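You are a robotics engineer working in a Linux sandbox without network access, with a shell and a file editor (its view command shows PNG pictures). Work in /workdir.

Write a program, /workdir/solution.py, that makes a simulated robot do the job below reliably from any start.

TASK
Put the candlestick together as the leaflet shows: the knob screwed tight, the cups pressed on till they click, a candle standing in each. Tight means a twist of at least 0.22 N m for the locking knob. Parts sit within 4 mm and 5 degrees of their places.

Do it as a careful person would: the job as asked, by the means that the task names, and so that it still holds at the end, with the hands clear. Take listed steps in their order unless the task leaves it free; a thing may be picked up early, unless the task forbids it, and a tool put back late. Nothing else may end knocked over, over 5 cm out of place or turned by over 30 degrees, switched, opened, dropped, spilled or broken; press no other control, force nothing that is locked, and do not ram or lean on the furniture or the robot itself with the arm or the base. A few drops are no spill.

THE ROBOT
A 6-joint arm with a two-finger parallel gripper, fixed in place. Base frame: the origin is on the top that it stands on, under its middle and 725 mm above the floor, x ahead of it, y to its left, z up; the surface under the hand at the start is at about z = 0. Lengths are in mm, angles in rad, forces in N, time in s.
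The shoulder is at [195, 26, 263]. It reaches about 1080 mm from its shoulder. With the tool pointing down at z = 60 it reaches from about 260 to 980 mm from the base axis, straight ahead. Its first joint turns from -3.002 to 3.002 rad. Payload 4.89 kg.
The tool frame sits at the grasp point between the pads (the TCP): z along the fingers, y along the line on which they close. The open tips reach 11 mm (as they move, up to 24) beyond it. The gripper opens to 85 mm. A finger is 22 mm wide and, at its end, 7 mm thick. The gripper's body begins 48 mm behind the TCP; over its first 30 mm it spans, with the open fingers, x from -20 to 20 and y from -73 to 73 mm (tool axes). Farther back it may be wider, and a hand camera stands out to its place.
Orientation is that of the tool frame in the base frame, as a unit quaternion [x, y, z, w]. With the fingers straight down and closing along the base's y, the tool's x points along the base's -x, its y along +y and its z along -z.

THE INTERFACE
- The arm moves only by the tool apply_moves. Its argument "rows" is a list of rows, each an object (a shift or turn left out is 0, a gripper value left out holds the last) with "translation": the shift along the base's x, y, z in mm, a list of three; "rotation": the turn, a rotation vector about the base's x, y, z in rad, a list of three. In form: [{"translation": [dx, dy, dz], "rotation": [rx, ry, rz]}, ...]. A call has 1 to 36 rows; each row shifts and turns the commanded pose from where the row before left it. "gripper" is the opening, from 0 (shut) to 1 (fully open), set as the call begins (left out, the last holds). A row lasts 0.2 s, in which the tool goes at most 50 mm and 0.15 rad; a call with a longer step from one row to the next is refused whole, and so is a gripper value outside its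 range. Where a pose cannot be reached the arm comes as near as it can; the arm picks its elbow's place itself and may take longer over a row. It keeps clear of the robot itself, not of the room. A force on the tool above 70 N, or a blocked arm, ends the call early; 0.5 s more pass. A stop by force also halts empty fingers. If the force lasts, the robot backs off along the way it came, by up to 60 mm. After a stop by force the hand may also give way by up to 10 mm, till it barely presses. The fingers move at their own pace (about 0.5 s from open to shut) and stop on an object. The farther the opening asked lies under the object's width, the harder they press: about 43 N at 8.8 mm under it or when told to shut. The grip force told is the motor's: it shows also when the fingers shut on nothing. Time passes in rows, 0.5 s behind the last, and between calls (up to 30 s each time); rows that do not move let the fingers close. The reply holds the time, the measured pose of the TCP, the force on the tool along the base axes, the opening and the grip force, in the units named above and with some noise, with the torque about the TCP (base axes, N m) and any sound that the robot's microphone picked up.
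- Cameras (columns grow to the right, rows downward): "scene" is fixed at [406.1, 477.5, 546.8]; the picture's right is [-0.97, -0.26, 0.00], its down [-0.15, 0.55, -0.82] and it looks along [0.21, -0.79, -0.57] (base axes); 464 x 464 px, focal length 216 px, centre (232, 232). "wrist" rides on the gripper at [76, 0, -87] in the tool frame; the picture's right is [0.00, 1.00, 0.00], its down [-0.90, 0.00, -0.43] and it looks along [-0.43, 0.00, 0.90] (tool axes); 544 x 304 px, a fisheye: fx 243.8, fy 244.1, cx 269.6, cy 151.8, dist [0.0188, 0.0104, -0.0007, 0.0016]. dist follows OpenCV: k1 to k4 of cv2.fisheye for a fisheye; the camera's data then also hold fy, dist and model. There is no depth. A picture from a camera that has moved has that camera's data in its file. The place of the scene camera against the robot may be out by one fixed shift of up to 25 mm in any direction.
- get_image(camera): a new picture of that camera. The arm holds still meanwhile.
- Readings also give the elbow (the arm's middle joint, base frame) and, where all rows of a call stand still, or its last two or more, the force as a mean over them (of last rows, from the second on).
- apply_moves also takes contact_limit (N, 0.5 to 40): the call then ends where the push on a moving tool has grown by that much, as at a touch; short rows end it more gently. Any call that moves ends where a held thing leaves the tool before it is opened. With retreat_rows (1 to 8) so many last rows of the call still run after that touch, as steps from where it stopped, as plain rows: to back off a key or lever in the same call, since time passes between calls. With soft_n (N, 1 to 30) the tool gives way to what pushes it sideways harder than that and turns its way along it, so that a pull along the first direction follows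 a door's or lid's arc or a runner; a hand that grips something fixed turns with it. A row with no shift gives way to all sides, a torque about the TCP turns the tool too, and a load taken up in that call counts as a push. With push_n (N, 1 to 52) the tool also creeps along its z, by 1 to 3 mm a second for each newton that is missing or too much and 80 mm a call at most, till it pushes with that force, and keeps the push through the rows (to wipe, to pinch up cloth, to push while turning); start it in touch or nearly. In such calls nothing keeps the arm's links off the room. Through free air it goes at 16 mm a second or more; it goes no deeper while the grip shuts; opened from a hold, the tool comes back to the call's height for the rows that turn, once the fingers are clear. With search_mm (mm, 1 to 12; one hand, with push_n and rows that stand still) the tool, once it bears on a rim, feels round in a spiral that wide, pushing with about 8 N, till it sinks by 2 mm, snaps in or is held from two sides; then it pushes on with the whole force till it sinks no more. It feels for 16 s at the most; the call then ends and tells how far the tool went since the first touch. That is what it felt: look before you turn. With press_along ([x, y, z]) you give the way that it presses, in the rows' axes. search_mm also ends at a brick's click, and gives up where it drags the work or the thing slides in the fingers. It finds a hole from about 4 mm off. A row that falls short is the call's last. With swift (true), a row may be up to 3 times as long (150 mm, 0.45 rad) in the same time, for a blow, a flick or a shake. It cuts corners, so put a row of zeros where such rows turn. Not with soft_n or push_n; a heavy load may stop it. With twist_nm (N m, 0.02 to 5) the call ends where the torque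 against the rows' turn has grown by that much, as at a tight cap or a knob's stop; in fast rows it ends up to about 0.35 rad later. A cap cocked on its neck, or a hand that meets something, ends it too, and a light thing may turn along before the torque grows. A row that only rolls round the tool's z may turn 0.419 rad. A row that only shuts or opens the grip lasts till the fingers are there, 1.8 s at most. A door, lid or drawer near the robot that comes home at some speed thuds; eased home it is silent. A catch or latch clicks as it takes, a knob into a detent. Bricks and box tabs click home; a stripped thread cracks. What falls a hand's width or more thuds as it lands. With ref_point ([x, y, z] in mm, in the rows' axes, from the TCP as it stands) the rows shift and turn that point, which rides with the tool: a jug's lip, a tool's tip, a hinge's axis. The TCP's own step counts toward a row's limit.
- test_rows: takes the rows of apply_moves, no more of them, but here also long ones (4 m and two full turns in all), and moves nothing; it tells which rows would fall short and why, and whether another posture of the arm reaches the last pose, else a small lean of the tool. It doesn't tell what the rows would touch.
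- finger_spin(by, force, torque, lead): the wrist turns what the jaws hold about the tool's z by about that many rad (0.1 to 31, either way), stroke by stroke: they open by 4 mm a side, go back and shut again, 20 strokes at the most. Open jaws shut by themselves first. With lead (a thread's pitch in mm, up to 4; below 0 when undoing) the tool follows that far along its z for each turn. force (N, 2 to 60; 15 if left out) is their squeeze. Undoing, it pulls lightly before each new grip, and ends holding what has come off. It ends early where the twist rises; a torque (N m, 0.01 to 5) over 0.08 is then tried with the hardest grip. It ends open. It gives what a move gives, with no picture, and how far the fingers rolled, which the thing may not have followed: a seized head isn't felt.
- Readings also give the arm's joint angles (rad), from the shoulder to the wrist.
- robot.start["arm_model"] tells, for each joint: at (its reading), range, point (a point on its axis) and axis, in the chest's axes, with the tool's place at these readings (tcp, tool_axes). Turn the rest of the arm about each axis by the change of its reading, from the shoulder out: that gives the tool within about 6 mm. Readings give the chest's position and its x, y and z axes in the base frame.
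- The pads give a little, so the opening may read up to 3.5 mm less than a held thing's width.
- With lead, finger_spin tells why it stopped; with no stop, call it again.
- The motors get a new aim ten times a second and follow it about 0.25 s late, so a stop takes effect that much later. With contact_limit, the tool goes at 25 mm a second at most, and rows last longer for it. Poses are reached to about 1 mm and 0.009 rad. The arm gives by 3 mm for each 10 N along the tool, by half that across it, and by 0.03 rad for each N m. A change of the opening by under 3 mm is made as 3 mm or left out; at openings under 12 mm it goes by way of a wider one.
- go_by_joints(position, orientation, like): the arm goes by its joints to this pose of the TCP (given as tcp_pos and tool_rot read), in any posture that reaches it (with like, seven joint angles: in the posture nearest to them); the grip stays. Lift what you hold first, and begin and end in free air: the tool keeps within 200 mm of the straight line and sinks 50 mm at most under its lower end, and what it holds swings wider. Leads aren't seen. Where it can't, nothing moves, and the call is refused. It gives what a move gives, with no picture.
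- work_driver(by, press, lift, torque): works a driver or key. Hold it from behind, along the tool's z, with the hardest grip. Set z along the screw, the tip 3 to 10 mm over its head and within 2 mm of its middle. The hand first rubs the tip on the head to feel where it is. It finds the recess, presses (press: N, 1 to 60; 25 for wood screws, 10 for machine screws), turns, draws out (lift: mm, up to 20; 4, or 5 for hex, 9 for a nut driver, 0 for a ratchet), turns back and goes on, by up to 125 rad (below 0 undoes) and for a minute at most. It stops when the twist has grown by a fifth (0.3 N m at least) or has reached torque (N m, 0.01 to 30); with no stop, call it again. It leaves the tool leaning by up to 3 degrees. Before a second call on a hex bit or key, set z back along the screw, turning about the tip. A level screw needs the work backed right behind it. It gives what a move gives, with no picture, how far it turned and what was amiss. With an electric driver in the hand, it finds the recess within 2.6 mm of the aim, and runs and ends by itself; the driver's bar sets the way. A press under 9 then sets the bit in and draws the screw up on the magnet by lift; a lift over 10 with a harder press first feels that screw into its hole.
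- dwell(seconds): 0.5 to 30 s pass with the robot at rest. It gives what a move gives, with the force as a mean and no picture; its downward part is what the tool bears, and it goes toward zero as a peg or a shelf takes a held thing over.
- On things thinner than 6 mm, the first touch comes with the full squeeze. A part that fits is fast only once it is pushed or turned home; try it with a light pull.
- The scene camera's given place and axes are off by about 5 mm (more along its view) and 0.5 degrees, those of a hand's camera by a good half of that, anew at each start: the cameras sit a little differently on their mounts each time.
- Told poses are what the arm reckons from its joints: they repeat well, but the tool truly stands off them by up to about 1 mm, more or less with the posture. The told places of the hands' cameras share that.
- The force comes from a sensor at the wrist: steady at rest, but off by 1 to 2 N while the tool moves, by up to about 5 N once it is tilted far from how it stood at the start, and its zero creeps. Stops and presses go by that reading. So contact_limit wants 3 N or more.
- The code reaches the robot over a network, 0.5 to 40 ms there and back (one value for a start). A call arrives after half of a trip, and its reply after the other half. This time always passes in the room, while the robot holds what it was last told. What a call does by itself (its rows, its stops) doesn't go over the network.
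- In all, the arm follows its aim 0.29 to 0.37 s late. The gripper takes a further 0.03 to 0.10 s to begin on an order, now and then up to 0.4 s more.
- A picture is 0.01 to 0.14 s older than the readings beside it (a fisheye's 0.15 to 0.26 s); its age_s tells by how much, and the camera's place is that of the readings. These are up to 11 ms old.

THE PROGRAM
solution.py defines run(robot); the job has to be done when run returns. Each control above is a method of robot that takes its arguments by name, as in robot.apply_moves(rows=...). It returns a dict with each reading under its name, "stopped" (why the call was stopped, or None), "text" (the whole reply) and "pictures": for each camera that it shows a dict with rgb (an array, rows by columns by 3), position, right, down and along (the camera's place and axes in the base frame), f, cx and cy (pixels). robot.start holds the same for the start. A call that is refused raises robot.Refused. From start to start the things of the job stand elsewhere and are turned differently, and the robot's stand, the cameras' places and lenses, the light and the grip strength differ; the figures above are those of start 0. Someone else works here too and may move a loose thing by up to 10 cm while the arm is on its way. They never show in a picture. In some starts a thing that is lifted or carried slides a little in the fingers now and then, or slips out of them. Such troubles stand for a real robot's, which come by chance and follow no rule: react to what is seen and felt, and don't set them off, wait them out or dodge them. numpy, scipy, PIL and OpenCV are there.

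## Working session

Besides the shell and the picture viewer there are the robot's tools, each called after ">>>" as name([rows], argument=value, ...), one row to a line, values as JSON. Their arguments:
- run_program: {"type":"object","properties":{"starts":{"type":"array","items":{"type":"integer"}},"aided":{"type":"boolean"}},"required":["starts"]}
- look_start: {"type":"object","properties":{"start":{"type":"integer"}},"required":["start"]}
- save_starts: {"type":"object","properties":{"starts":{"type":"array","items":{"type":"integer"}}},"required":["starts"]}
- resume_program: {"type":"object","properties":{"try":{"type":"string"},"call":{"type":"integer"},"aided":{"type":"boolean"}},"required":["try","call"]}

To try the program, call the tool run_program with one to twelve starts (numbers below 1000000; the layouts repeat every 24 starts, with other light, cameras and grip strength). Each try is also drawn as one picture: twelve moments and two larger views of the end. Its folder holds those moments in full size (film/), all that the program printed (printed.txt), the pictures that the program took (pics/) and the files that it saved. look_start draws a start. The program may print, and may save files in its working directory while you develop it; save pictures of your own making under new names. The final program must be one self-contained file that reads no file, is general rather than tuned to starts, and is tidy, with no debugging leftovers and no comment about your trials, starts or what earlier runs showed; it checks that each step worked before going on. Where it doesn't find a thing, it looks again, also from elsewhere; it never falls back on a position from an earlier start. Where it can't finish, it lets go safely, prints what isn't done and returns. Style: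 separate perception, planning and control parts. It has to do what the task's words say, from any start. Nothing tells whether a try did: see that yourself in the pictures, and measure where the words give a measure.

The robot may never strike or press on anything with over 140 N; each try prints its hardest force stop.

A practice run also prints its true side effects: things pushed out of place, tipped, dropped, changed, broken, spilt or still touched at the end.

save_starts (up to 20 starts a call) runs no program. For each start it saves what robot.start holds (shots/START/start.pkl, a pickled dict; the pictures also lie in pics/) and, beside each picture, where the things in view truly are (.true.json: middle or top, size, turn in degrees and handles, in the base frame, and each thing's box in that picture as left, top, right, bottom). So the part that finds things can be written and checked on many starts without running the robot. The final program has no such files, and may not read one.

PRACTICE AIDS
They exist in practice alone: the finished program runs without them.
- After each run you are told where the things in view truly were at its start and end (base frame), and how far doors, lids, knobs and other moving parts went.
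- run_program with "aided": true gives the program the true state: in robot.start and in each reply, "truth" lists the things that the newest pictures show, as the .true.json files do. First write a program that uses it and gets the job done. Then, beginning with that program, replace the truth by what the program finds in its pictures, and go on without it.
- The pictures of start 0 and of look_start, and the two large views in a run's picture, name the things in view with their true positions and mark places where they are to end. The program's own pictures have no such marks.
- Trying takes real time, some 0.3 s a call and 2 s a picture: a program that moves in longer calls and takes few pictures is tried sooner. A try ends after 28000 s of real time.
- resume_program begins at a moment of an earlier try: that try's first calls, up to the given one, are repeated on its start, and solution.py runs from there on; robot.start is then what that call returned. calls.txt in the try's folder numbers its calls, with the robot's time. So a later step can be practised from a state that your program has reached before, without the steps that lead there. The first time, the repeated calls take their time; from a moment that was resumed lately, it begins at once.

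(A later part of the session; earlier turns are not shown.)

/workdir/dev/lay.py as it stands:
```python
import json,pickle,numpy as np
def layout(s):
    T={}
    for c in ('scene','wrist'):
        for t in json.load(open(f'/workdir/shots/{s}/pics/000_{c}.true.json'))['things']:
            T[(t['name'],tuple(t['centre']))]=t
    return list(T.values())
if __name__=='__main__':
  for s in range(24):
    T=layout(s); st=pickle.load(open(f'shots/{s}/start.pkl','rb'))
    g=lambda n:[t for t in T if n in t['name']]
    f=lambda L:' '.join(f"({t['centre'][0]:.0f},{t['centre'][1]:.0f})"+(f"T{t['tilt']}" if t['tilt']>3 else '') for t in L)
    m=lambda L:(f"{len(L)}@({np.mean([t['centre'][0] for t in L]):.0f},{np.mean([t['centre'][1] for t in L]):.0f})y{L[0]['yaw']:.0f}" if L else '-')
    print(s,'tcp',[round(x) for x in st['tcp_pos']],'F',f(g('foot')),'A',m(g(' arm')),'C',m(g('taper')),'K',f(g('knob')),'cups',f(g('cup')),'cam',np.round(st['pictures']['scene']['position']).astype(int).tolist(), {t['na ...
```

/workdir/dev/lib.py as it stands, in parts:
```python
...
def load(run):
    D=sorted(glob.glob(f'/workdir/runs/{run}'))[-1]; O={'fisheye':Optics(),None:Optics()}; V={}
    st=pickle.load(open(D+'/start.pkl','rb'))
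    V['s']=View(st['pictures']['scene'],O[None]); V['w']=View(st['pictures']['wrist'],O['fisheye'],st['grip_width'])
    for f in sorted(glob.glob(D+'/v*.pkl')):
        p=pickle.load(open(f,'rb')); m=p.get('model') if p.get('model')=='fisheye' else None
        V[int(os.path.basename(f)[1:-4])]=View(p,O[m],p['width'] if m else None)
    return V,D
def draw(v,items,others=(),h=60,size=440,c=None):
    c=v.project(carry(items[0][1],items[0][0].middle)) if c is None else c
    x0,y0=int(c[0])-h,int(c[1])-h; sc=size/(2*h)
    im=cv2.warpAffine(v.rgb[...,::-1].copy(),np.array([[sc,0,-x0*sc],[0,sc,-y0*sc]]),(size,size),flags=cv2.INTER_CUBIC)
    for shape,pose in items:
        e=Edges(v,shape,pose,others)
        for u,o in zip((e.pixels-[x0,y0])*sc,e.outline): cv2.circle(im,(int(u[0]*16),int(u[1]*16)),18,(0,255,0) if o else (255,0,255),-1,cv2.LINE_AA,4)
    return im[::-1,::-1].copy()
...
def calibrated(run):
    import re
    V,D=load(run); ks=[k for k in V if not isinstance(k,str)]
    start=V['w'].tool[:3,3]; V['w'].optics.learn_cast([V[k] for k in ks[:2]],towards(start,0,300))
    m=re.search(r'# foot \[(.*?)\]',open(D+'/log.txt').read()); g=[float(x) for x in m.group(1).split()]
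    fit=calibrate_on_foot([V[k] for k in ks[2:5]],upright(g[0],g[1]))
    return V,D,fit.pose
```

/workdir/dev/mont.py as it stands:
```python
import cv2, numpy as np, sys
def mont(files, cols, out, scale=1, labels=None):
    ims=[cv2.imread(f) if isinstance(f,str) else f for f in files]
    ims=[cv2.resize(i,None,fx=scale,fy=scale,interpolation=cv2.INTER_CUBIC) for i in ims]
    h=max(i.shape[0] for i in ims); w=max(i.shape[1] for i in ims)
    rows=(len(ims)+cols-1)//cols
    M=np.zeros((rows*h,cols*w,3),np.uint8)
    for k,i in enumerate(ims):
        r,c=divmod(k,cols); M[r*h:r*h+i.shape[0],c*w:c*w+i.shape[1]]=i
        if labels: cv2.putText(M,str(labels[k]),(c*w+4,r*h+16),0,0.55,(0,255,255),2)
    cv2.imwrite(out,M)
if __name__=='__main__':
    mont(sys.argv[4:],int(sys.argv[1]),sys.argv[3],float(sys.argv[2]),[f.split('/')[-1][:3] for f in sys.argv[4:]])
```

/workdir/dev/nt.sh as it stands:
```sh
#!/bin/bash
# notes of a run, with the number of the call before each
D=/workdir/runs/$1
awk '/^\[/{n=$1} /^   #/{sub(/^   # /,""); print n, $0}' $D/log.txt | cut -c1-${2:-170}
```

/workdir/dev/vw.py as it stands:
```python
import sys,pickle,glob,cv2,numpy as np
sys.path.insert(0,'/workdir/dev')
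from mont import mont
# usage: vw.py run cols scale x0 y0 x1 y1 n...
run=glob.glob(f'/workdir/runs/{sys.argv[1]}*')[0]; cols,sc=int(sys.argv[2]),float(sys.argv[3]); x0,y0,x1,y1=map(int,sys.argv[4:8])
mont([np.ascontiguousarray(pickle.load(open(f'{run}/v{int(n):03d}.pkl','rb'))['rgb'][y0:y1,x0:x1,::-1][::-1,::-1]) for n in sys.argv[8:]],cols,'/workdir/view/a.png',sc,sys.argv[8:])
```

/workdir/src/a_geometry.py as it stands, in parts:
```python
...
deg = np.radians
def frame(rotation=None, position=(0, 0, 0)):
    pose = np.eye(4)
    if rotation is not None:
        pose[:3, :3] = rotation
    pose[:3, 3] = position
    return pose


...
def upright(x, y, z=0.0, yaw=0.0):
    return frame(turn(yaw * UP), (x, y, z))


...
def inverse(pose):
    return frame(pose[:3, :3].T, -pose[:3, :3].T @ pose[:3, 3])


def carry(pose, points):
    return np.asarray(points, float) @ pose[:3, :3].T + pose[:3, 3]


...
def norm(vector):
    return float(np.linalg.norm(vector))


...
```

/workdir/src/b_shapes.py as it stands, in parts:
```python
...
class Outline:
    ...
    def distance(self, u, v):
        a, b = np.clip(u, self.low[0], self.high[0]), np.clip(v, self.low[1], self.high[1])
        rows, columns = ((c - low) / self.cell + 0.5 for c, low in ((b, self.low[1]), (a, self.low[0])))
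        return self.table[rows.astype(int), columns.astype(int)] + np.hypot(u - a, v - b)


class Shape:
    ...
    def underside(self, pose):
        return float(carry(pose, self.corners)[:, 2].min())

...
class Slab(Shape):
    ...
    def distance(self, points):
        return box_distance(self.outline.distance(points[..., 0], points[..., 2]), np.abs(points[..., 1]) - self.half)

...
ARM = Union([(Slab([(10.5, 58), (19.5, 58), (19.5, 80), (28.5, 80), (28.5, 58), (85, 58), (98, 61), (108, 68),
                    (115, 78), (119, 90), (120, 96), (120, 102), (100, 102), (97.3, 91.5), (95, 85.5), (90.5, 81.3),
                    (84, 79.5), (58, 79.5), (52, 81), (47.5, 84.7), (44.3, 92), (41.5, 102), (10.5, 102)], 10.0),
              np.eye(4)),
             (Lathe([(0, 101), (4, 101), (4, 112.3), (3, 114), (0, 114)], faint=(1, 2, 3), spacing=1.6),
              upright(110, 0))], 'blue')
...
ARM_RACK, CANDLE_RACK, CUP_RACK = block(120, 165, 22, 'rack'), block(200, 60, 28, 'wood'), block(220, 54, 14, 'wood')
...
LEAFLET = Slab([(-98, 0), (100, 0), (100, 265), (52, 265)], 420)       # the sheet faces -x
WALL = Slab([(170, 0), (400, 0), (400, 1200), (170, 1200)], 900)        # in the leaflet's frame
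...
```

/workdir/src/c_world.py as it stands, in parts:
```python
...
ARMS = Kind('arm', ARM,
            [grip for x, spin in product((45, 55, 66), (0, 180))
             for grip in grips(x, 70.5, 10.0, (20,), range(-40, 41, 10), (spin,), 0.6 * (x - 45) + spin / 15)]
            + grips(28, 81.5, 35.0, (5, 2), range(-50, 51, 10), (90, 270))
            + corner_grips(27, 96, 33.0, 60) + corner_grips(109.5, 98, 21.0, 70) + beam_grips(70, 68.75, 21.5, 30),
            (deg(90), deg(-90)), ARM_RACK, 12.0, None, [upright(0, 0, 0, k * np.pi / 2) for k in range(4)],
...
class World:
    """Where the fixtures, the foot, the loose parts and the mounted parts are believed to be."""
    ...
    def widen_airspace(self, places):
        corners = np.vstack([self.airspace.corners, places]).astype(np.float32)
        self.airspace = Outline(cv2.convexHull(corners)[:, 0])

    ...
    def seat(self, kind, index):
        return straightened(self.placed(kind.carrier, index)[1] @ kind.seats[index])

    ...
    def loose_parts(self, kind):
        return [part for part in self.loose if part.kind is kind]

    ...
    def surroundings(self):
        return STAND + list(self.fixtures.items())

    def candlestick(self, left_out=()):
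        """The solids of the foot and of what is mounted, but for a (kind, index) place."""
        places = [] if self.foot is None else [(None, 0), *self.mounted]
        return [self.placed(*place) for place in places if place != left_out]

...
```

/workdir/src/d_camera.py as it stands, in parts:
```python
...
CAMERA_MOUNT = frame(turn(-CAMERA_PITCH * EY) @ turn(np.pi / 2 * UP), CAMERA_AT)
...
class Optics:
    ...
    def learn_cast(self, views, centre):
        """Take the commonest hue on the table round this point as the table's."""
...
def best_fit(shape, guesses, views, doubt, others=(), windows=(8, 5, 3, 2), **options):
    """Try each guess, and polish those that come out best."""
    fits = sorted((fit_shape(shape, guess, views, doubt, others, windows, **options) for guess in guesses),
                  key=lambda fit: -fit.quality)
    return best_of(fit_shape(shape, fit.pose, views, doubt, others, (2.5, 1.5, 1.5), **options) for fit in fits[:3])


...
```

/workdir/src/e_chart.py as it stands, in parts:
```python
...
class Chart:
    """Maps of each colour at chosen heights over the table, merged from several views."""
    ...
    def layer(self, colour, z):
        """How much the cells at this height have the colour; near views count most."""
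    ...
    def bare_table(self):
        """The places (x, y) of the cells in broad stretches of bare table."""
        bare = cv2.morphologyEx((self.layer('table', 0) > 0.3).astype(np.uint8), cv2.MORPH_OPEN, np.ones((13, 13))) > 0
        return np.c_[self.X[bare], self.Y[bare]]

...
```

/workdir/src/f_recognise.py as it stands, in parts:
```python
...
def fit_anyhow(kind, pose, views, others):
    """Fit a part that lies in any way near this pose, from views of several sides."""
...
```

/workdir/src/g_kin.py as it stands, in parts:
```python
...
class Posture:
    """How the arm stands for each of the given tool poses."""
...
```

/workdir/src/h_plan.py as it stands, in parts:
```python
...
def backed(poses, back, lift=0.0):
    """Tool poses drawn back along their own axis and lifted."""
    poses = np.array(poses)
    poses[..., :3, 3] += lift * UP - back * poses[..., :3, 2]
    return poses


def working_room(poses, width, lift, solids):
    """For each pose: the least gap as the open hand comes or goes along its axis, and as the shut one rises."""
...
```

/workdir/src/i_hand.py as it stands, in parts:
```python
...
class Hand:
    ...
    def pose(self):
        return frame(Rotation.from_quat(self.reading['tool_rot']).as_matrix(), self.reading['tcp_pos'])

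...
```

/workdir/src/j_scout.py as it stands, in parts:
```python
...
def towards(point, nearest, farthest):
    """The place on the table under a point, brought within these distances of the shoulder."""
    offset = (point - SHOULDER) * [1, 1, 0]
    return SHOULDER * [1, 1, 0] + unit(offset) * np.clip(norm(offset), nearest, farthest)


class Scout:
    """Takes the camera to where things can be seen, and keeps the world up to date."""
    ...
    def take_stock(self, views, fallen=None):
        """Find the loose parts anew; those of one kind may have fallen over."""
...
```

```bash
cd /workdir/dev; cat > t27.py <<'EOF'
from lib import *
import re
ims=[]
for run in sys.argv[2:]:
    V,D,foot=calibrated(run); ks=[k for k in V if not isinstance(k,str)]
    w=World(); w.foot=foot
    first=[V['s'],V['w']]; views=[V[k] for k in ks[:2]]
    start=towards(V[ks[0]].tool[:3,3],400,430)
    first[0].optics.learn_cast(first[:1], towards(start, 0, 300))
    log=open(D+'/log.txt').read()
    m=re.findall(r'# leaflet \(\[(.*?)\] (.*?)\)',log)[-1]; L=upright(*map(float,m[0].split()),0,deg(float(m[1])))
    w.fixtures.update({LEAFLET:L,WALL:L})
    w.widen_airspace(Chart(first+views,w.surroundings()).bare_table()); A0=w.airspace
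    ch=Chart([V[k] for k in ks[:8]],w.surroundings()+w.candlestick()); bt=ch.bare_table(); w.widen_airspace(bt); A1=w.airspace
    P=[(int(n),frame(Rotation.from_quat(eval(r)).as_matrix(),eval(p))) for n,p,r in re.findall(r'\[(\d+)\] t=.*? p=(\[.*?\]) R=(\[.*?\])',log)]
    def over(A,pose):
        pts=np.vstack([Posture(pose).housings,(pose@CAMERA_MOUNT)[:3,3]]); return (A.distance(pts[:,0],pts[:,1])+[68,68,68,30]).max()
    o0=[round(over(A0,p)) for n,p in P if n<=ks[7]]; o1=sorted([(round(over(A1,p)),n) for n,p in P if n>ks[7]])[::-1]
    print(run,o0,o1[:4],flush=True)
    im=cv2.cvtColor((np.sqrt(ch.layer('table',0))*200).astype(np.uint8),cv2.COLOR_GRAY2BGR)
    px=lambda q:np.round((np.asarray(q)[...,:2]-[-350,-1150])/5).astype(np.int32)
    cv2.polylines(im,[px(A0.corners)],True,(255,0,0)); cv2.polylines(im,[px(A1.corners)],True,(0,255,0))
    cv2.polylines(im,[px(carry(L,[(170,-450,0),(170,450,0)]))],False,(0,255,255))
    for n,p in P:
        for h in Posture(p).housings: cv2.circle(im,px(h).tolist(),1,(0,0,255),-1)
    im=im[::-1].copy(); cv2.putText(im,run[-3:],(2,12),0,0.4,(0,255,255)); ims.append(im)
pickle.dump(ims,open(f'/tmp/air{sys.argv[1]}.pkl','wb'))
EOF
(python3 t27.py 0 030_start293 028_start240 028_start241 028_start242 028_start244 028_start246 028_start249 028_start250 & python3 t27.py 1 026_start219 026_start221 026_start223 026_start228 026_start231 026_start232 026_start237; wait); python3 -c "
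import pickle
from mont import mont
mont(pickle.load(open('/tmp/air0.pkl','rb'))+pickle.load(open('/tmp/air1.pkl','rb')),5,'/workdir/view/a.png',1.1)"
```

```text
026_start219 [-205, -135, -96, -186, -224, -265, -256, -246, -254] [(-109, 175), (-109, 173), (-109, 171), (-111, 174)]
030_start293 [-147, -110, -149, -179, -234, -259, -150, -207, -168] [(90, 183), (90, 182), (90, 181), (90, 180)]
026_start221 [-232, -188, -153, -186, -241, -265, -234, -241, -263] [(-85, 97), (-88, 96), (-90, 95), (-90, 94)]
028_start240 [-277, -295, -340, -154, -214, -217, -246, -325, -272] [(-91, 259), (-105, 263), (-125, 262), (-125, 261)]
028_start241 [-248, -224, -250, -215, -182, -164, -102, -192, -153] [(-56, 279), (-61, 95), (-70, 99), (-71, 97)]
026_start223 [-229, -192, -235, -210, -247, -284, -162, -192, -167] [(-105, 150), (-108, 154), (-108, 153), (-108, 152)]
028_start242 [-217, -229, -189, -252, -270, -300, -185, -239, -227] [(-79, 190), (-79, 189), (-79, 188), (-81, 186)]
026_start228 [-240, -214, -173, -83, -170, -162, -158, -134, -136] [(-84, 244), (-84, 243), (-84, 242), (-84, 241)]
028_start244 [-319, -264, -221, -189, -243, -262, -276, -292, -252] [(-139, 86), (-142, 90), (-142, 89), (-142, 88)]
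026_start231 [-135, -191, -152, -230, -342, -276, -169, -226, -257] [(-73, 195), (-73, 194), (-73, 193), (-75, 191)]
028_start246 [-298, -286, -260, -120, -157, -146, -107, -99, -106] [(10, 210), (-11, 214), (-33, 213), (-33, 212)]
026_start232 [-153, -225, -266, -153, -211, -223, -203, -218, -198] [(-20, 97), (-39, 195), (-53, 96), (-53, 95)]
028_start249 [-53, -132, -94, -178, -88, -124, -140, -214, -236] [(1, 251), (-74, 165), (-74, 164), (-78, 203)]
026_start237 [-187, -156, -118, -182, -215, -260, -141, -221, -273] [(-70, 149), (-77, 95), (-80, 210), (-84, 176)]
028_start250 [-255, -259, -221, -104, -168, -160, -284, -239, -283] [(-17, 83), (-68, 82), (-68, 81), (-68, 80)]
```

View /workdir/view/a.png

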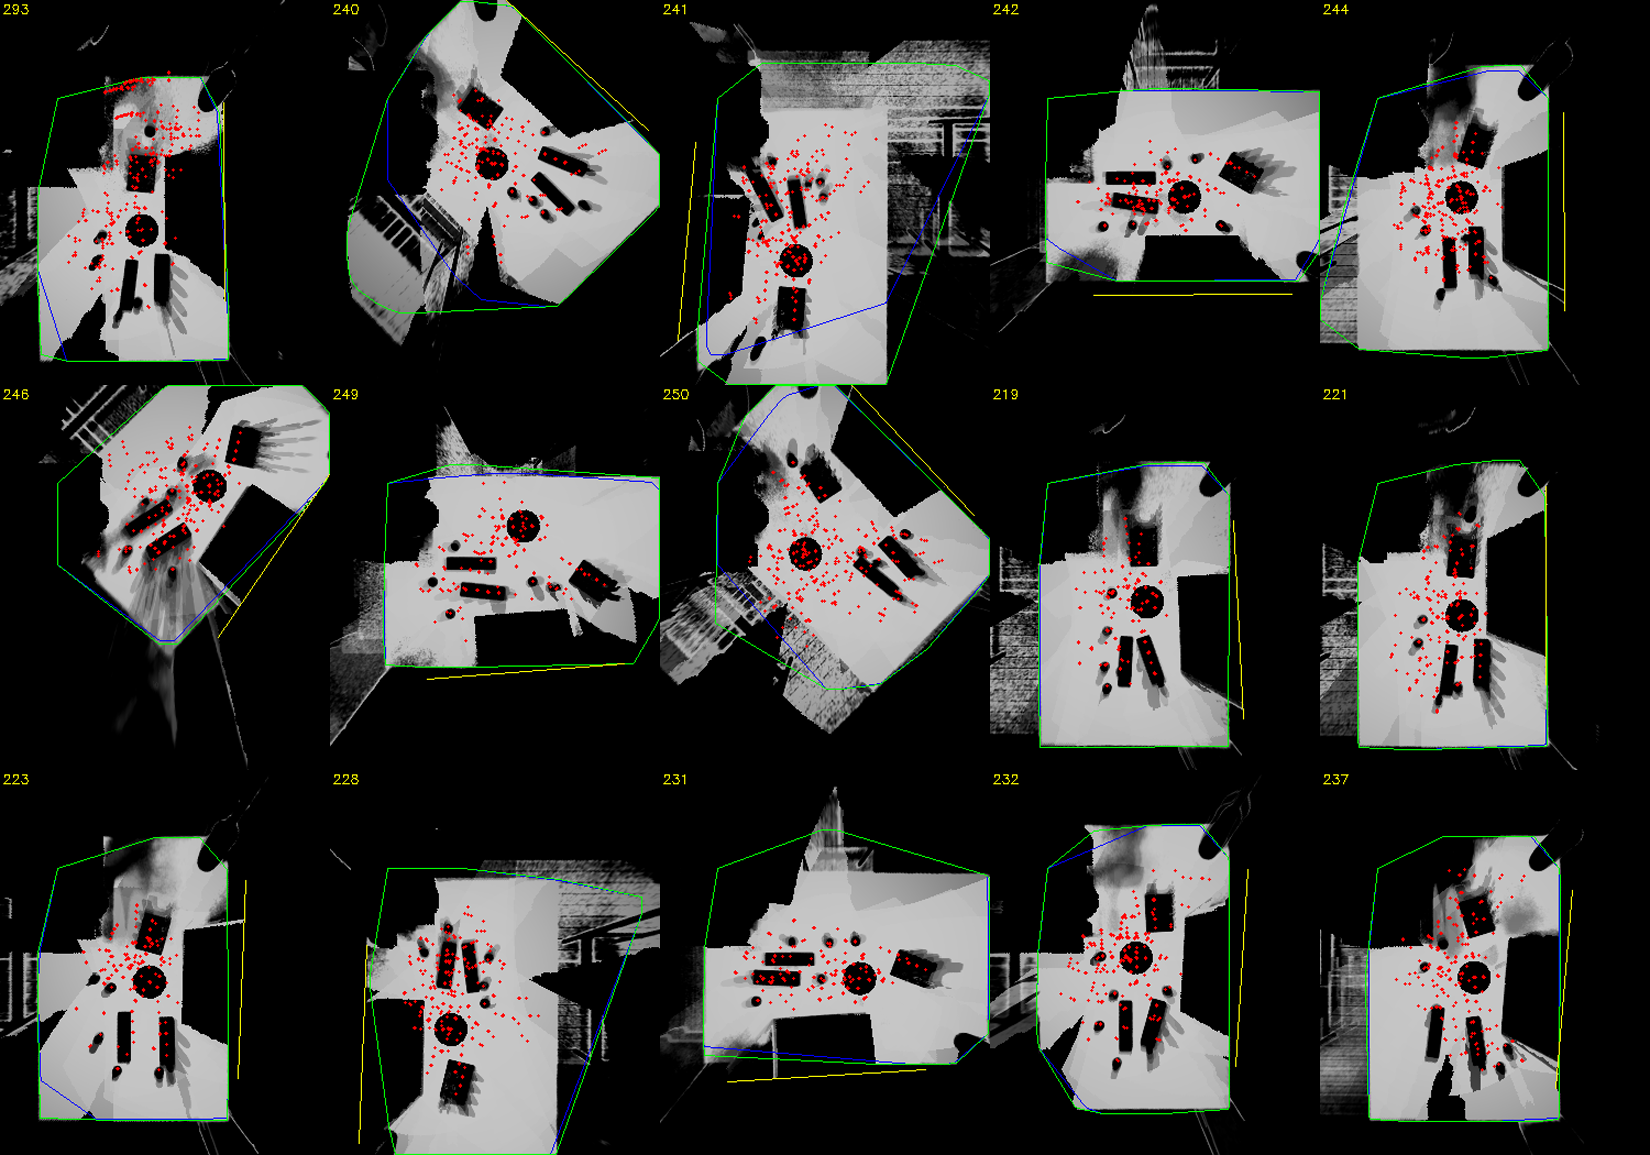

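```bash
cd /workdir; for r in 287 300 303; do echo == $r; dev/nt.sh 030_start$r 200 | grep -v "spot c[u]" | grep -B12 -A3 -m1 "no way to grip"; done
```

```text
== 287
[161] SETBACK the knob slipped out of the fingers
[179] spot candle ((0.62 (385.00 -757.00 54.00) True) (0.60 (389.00 -657.00 54.00) True) (0.58 (390.00 -607.00 54.00) True) (0.53 (387.00 -706.00 54.00) True) (0.52 (428.00 -846.00 48.00) True) (0.17 
[179] spot knob ((0.28 (585.00 -287.00 20.00) False))
[188] examined knob 0.77 [591.9 -295.5 19.9] 111.58
[188] truth (([592.0 -295.0 20.0] 109))
[197] examined knob 0.63 [591.6 -295.1 19.5] 109.72
[197] truth (([592.0 -295.0 20.0] 109))
[197] hemmed in 0 1
[201] shoved [-76.1 -1.0 0.0]
[212] examined knob 0.81 [548.1 -306.2 19.2] 110.73
[212] truth (([548.0 -306.0 20.0] 110))
[212] hemmed in 0 0
[212] SETBACK there is no way to grip the knob
[222] examined knob 0.66 [548.2 -306.2 19.1] 110.28
[222] truth (([548.0 -306.0 20.0] 110))
[222] hemmed in 0 0
== 300
[491] pick candle (0 20 10 None 19.80) 11 0.74 [0.8 0.1 0.1] [190.1 -223.6 54.0]
[492] at grip [-0.4 -1.2 -0.5]
[497] DROPPED candle [196.8 -228.3 173.5]
[498] SETBACK the candle slipped out of the fingers
[510] spot candle ()
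[516] spot candle ()
[522] spot candle ((0.11 (125.00 -86.00 10.00) False))
[531] examined candle 0.76 [137.5 -82.9 28.9] 85.36
[531] truth (([98.0 -93.0 10.0] 90))
[540] examined candle 0.69 [131.3 -82.0 26.4] 85.36
[540] truth (([98.0 -93.0 10.0] 90))
[540] hemmed in 0 0
[540] SETBACK there is no way to grip the candle
[552] examined candle 0.80 [101.5 -91.8 14.3] 88.81
[552] truth (([98.0 -93.0 10.0] 90))
[552] hemmed in 0 0
== 303
[152] spot arm ((0.63 (686.00 -54.00 4.00) True) (0.41 (685.00 -55.00 5.00) True) (0.34 (798.00 -370.00 5.00) True) (0.20 (797.00 -375.00 5.00) False))
[152] spot candle ((0.62 (207.00 -349.00 54.00) True) (0.57 (257.00 -351.00 54.00) True) (0.47 (108.00 -344.00 54.00) True) (0.39 (158.00 -347.00 54.00) False) (0.26 (94.00 -446.00 54.00) False) (0.14
[152] spot knob ((0.64 (536.00 -183.00 19.00) True))
[161] holder 0.39 [3.6 -5.5 -0.2]
[161] examined arm 0.75 [799.0 -370.9 21.5] 108.13
[161] truth (([798.0 -369.0 22.0] 108))
[170] examined arm 0.81 [686.1 -54.2 4.1] 90.24
[170] truth (([685.0 -53.0 5.0] 90))
[179] holder 0.56 [-0.1 0.1 -0.3]
[179] examined arm 0.73 [798.8 -370.7 21.8] 108.26
[179] truth (([798.0 -369.0 22.0] 108))
[179] hemmed in 0 0
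[179] SETBACK there is no way to grip the arm
[185] pick arm (27 -55 270) 149 0.80 [0.2 0.6 -0.6] [686.1 -54.2 5.2]
[186] at grip [0.2 -0.4 0.4]
[191] held arm 0.78 [-3.0 -0.2 2.1] [0.3 0.1 0.3]
```

```bash
cd /workdir; python3 dev/vw.py 030_start287 3 1.5 90 0 454 304 182 185 188 206 209 212;  cp view/a.png view/b.png; python3 dev/vw.py 030_start303 3 2.2 160 50 384 254 155 158 161; cp view/a.png view/c.png;  python3 dev/vw.py 030_start300 3 1.5 90 0 454 304 546 549 552; python3 -c "
import cv2,numpy as np
I=[cv2.imread(f'/workdir/view/{n}.png') for n in 'bca']; W=max(i.shape[1] for i in I)
cv2.imwrite('/workdir/view/a.png',np.vstack([cv2.copyMakeBorder(i,0,0,0,W-i.shape[1],0) for i in I]))"
```

```text
(no output)
```

View /workdir/view/a.png

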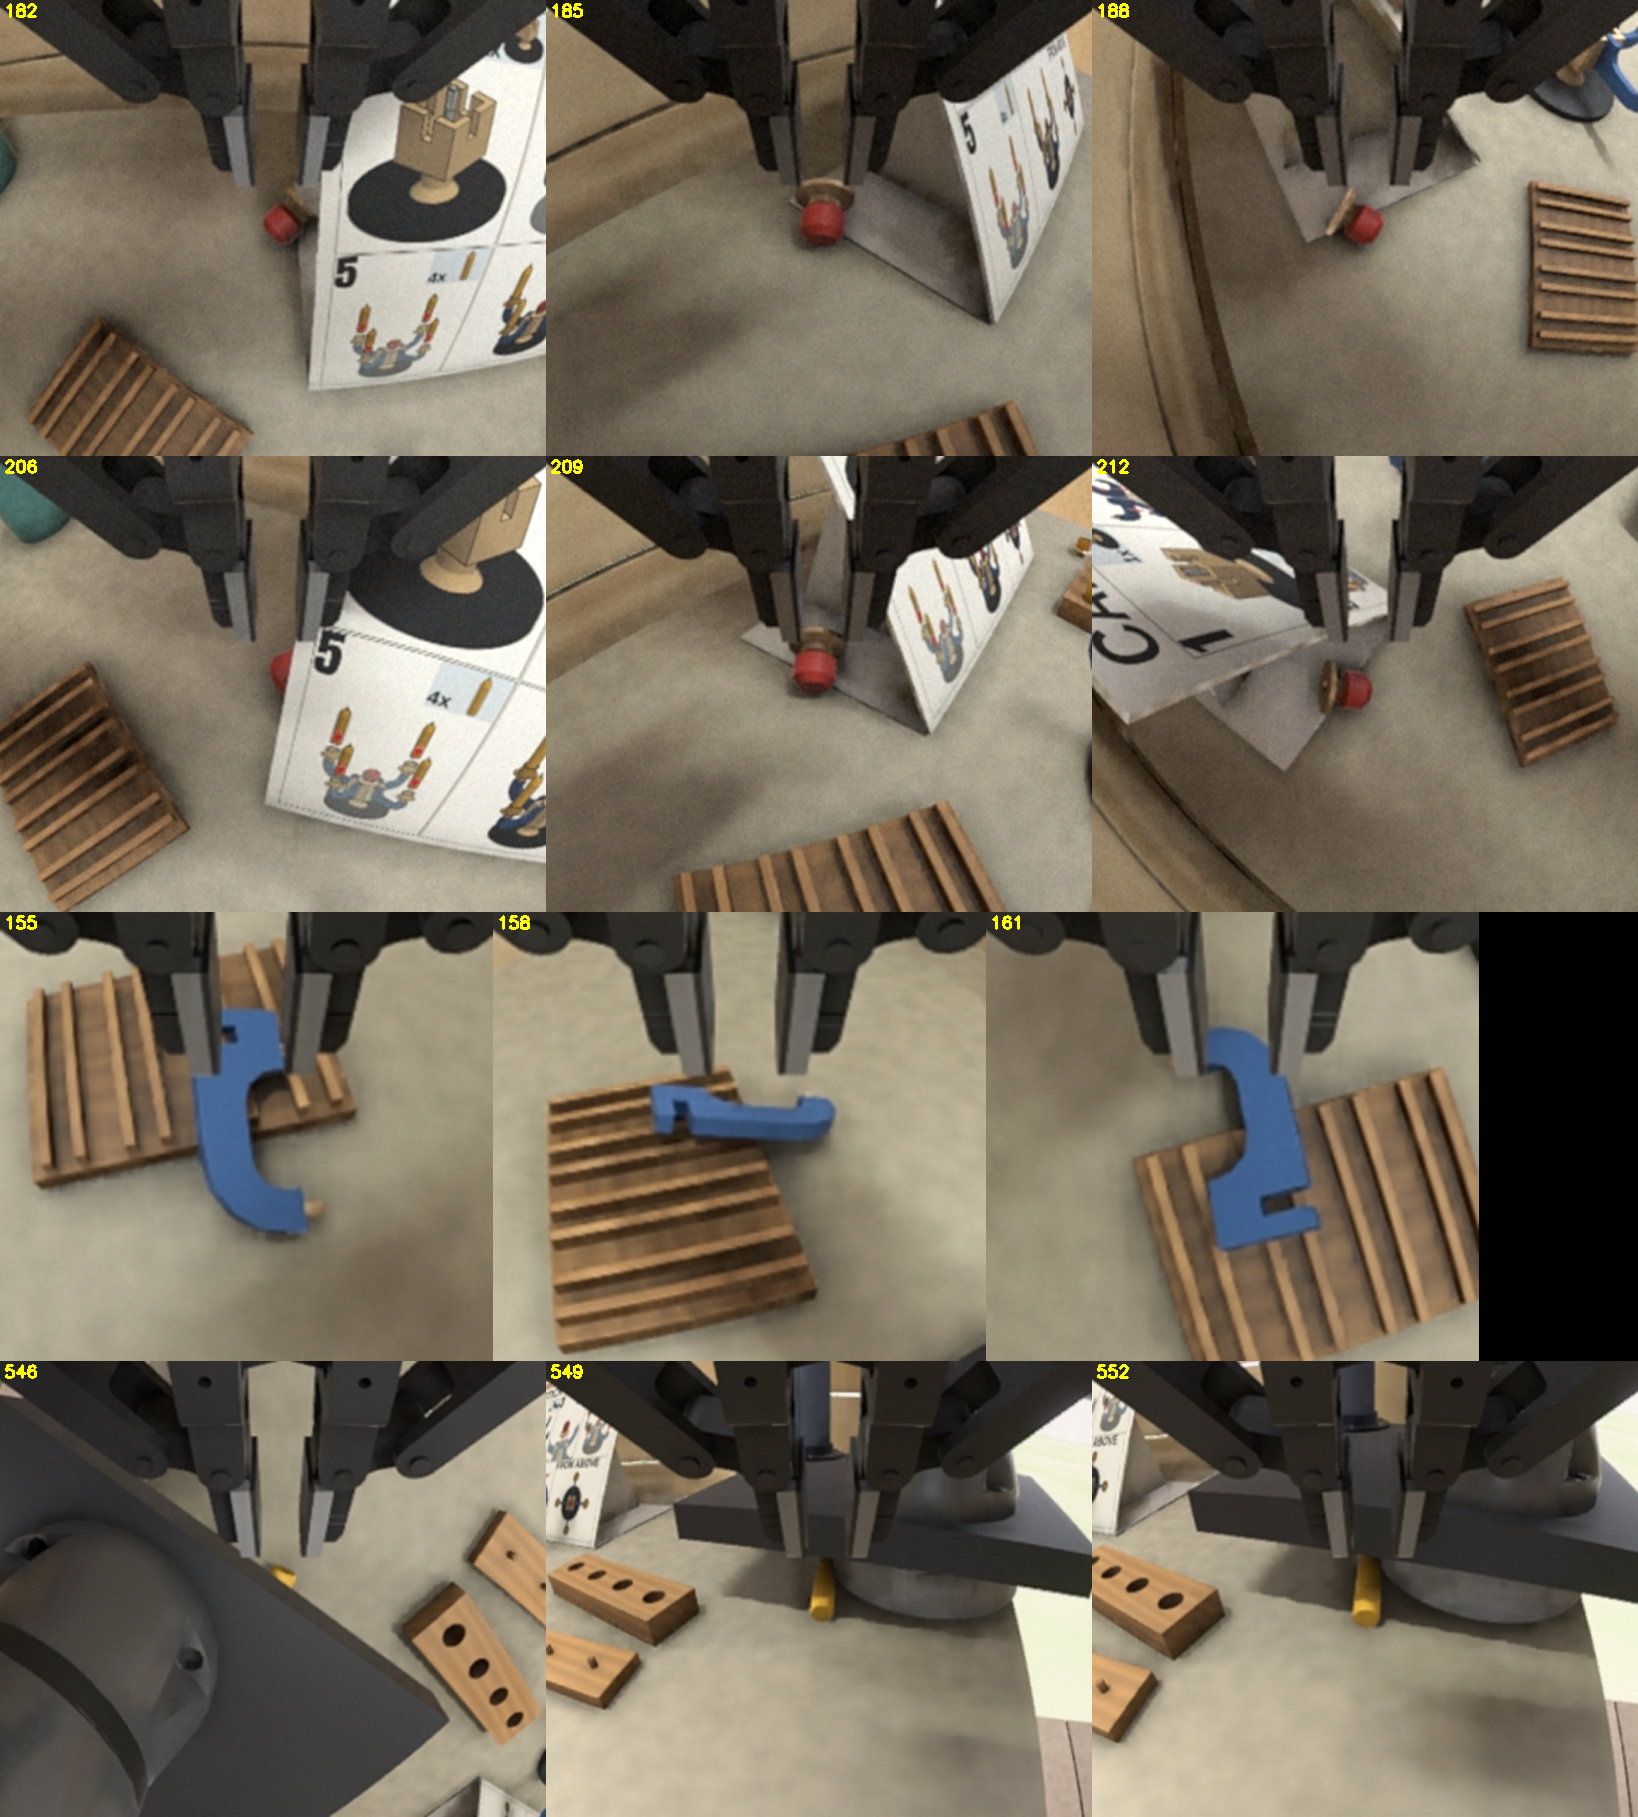

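```bash
cd /workdir/dev; cat >> lib.py <<'EOF'
def rebuild(run,stock,kind,mounted):
    import re
    V,D,foot=calibrated(run); w=World(); w.foot=foot
    m=re.findall(r'# leaflet \(\[(.*?)\] (.*?)\)',open(D+'/log.txt').read())[-1]; L=upright(*map(float,m[0].split()),0,deg(float(m[1])))
    w.fixtures.update({LEAFLET:L,WALL:L}); S=Scout(None,w); ks=[k for k in V if not isinstance(k,str)]
    S.take_stock([V[k] for k in ks[:8]])
    for k,i in mounted: w.mounted[k,i]=inverse(foot)@w.seat(k,i)
    S.take_stock([V[k] for k in stock],kind)
    return V,w,S
EOF
grep "picture" ../runs/030_start303/log.txt | tr -d '\n' | cut -c1-1200; grep "confirm arm" ../runs/030_start303/log.txt
cat > t28.py <<'EOF'
from lib import *
V,w,S=rebuild('030_start303',[137,140,143,146,149,152],ARMS,[(ARMS,0),(ARMS,2)])
p=min(w.loose_parts(ARMS),key=lambda p:norm(p.middle-[798,-369,22]))
vs=[V[k] for k in (155,158,161)]
w.holders[ARM_RACK]=best_fit(ARM_RACK,[w.holders[ARM_RACK]],vs,[6,6,.1,0,0,.06],[p.solid]).pose
p.pose=fit_anyhow(ARMS,p.pose,vs,w.solids(p)).pose
print(p.pose,w.holders[ARM_RACK],ARM.underside(p.pose))
pickle.dump((p.pose,w.holders[ARM_RACK]),open('/tmp/303.pkl','wb'))
solids=w.solids(p)
for g in ARMS.grips:
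    t=p.pose@g.pose
    if t[2,2]<-0.45 and abs(t[2,1])<0.5: print(g.family,t[2,2].round(2),t[2,1].round(2),Posture(t).reachable,Posture(backed(t,70)).reachable,Posture(t).span.round(),working_room(t[None],g.width,32,solids).round(1))
mont([draw(v,[p.solid,(ARM_RACK,w.holders[ARM_RACK])],h=100) for v in vs],3,'/workdir/view/a.png',1)
EOF
python3 t28.py
```

```text
[4] picture wrist[7] picture wrist[10] picture wrist[13] picture wrist[16] picture wrist[19] picture wrist[22] picture wrist[25] picture wrist[28] picture wrist[34] picture wrist[40] picture wrist[43] picture wrist[49] picture wrist[54] picture wrist[57] picture wrist[68] picture wrist[71] picture wrist[74] picture wrist[77] picture wrist[80] picture wrist[83] picture wrist[86] picture wrist[89] picture wrist[92] picture wrist[95] picture wrist[98] picture wrist[101] picture wrist[104] picture wrist[107] picture wrist[110] picture wrist[116] picture wrist[123] picture wrist[134] picture wrist[137] picture wrist[140] picture wrist[143] picture wrist[146] picture wrist[149] picture wrist[152] picture wrist[155] picture wrist[158] picture wrist[161] picture wrist[164] picture wrist[167] picture wrist[170] picture wrist[173] picture wrist[176] picture wrist[179] picture wrist[185] picture wrist[191] picture wrist[198] picture wrist[204] picture wrist[209] picture wrist[212] picture wrist[215] picture wrist[218] picture wrist[224] picture wrist[227] picture wrist[230] picture wrist[236] picture wrist[239] picture wrist[242] picture wrist[248] picture wrist[251] picture wrist[254] pictur
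   # confirm arm 2 0.81 [-2.4 0.8 1.3] 1.81
   # confirm arm 1 0.77 [-3.8 -0.4 2.1] 2.42
   # confirm arm 3 0.83 [-3.6 0.2 2.0] 2.24
[[  -0.44   -0.18    0.88  752.48]
 [  -0.87    0.34   -0.37 -283.02]
 [  -0.23   -0.92   -0.31   63.51]
 [   0.      0.      0.      1.  ]] [[   0.35   -0.94   -0.    793.57]
 [   0.94    0.35   -0.   -310.47]
 [   0.     -0.      1.     -0.18]
 [   0.      0.      0.      1.  ]] -0.8414267052348734
(28, 5, -50, 270, 35.0) -0.51 -0.23 False False 996.0 [-10.2]
(28, 5, 50, 90, 35.0) -0.51 0.23 False False 996.0 [-10.2]
(28, 2, -50, 270, 35.0) -0.51 -0.23 False False 997.0 [-9.8]
(28, 2, 50, 90, 35.0) -0.51 0.23 False False 997.0 [-9.8]
(27, 50, 90) -0.51 0.23 False False 996.0 [-4.]
(27, 55, 90) -0.58 0.23 False False 975.0 [-4.]
(27, 60, 90) -0.64 0.23 False False 953.0 [-3.8]
(27, 65, 90) -0.7 0.23 False False 931.0 [-3.5]
(27, -50, 270) -0.51 -0.23 False False 996.0 [-4.]
(27, -55, 270) -0.58 -0.23 False False 975.0 [-4.]
(27, -60, 270) -0.64 -0.23 False False 953.0 [-3.8]
(27, -65, 270) -0.7 -0.23 False False 931.0 [-3.5]
(109.5, 50, 90) -0.51 0.23 False False 1002.0 [-1.2]
(109.5, 55, 90) -0.58 0.23 False False 981.0 [-1.]
(109.5, 60, 90) -0.64 0.23 False False 959.0 [-0.9]
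(109.5, 65, 90) -0.7 0.23 False False 936.0 [-0.8]
(109.5, -50, 270) -0.51 -0.23 False False 1002.0 [-20.5]
(109.5, -55, 270) -0.58 -0.23 False False 981.0 [-9.4]
(109.5, -60, 270) -0.64 -0.23 False False 959.0 [-0.9]
(109.5, -65, 270) -0.7 -0.23 False False 936.0 [-0.8]
(70, 0) -0.92 -0.31 True False 794.0 [-3.7]
(70, 2) -0.92 0.31 True False 794.0 [-3.7]
```

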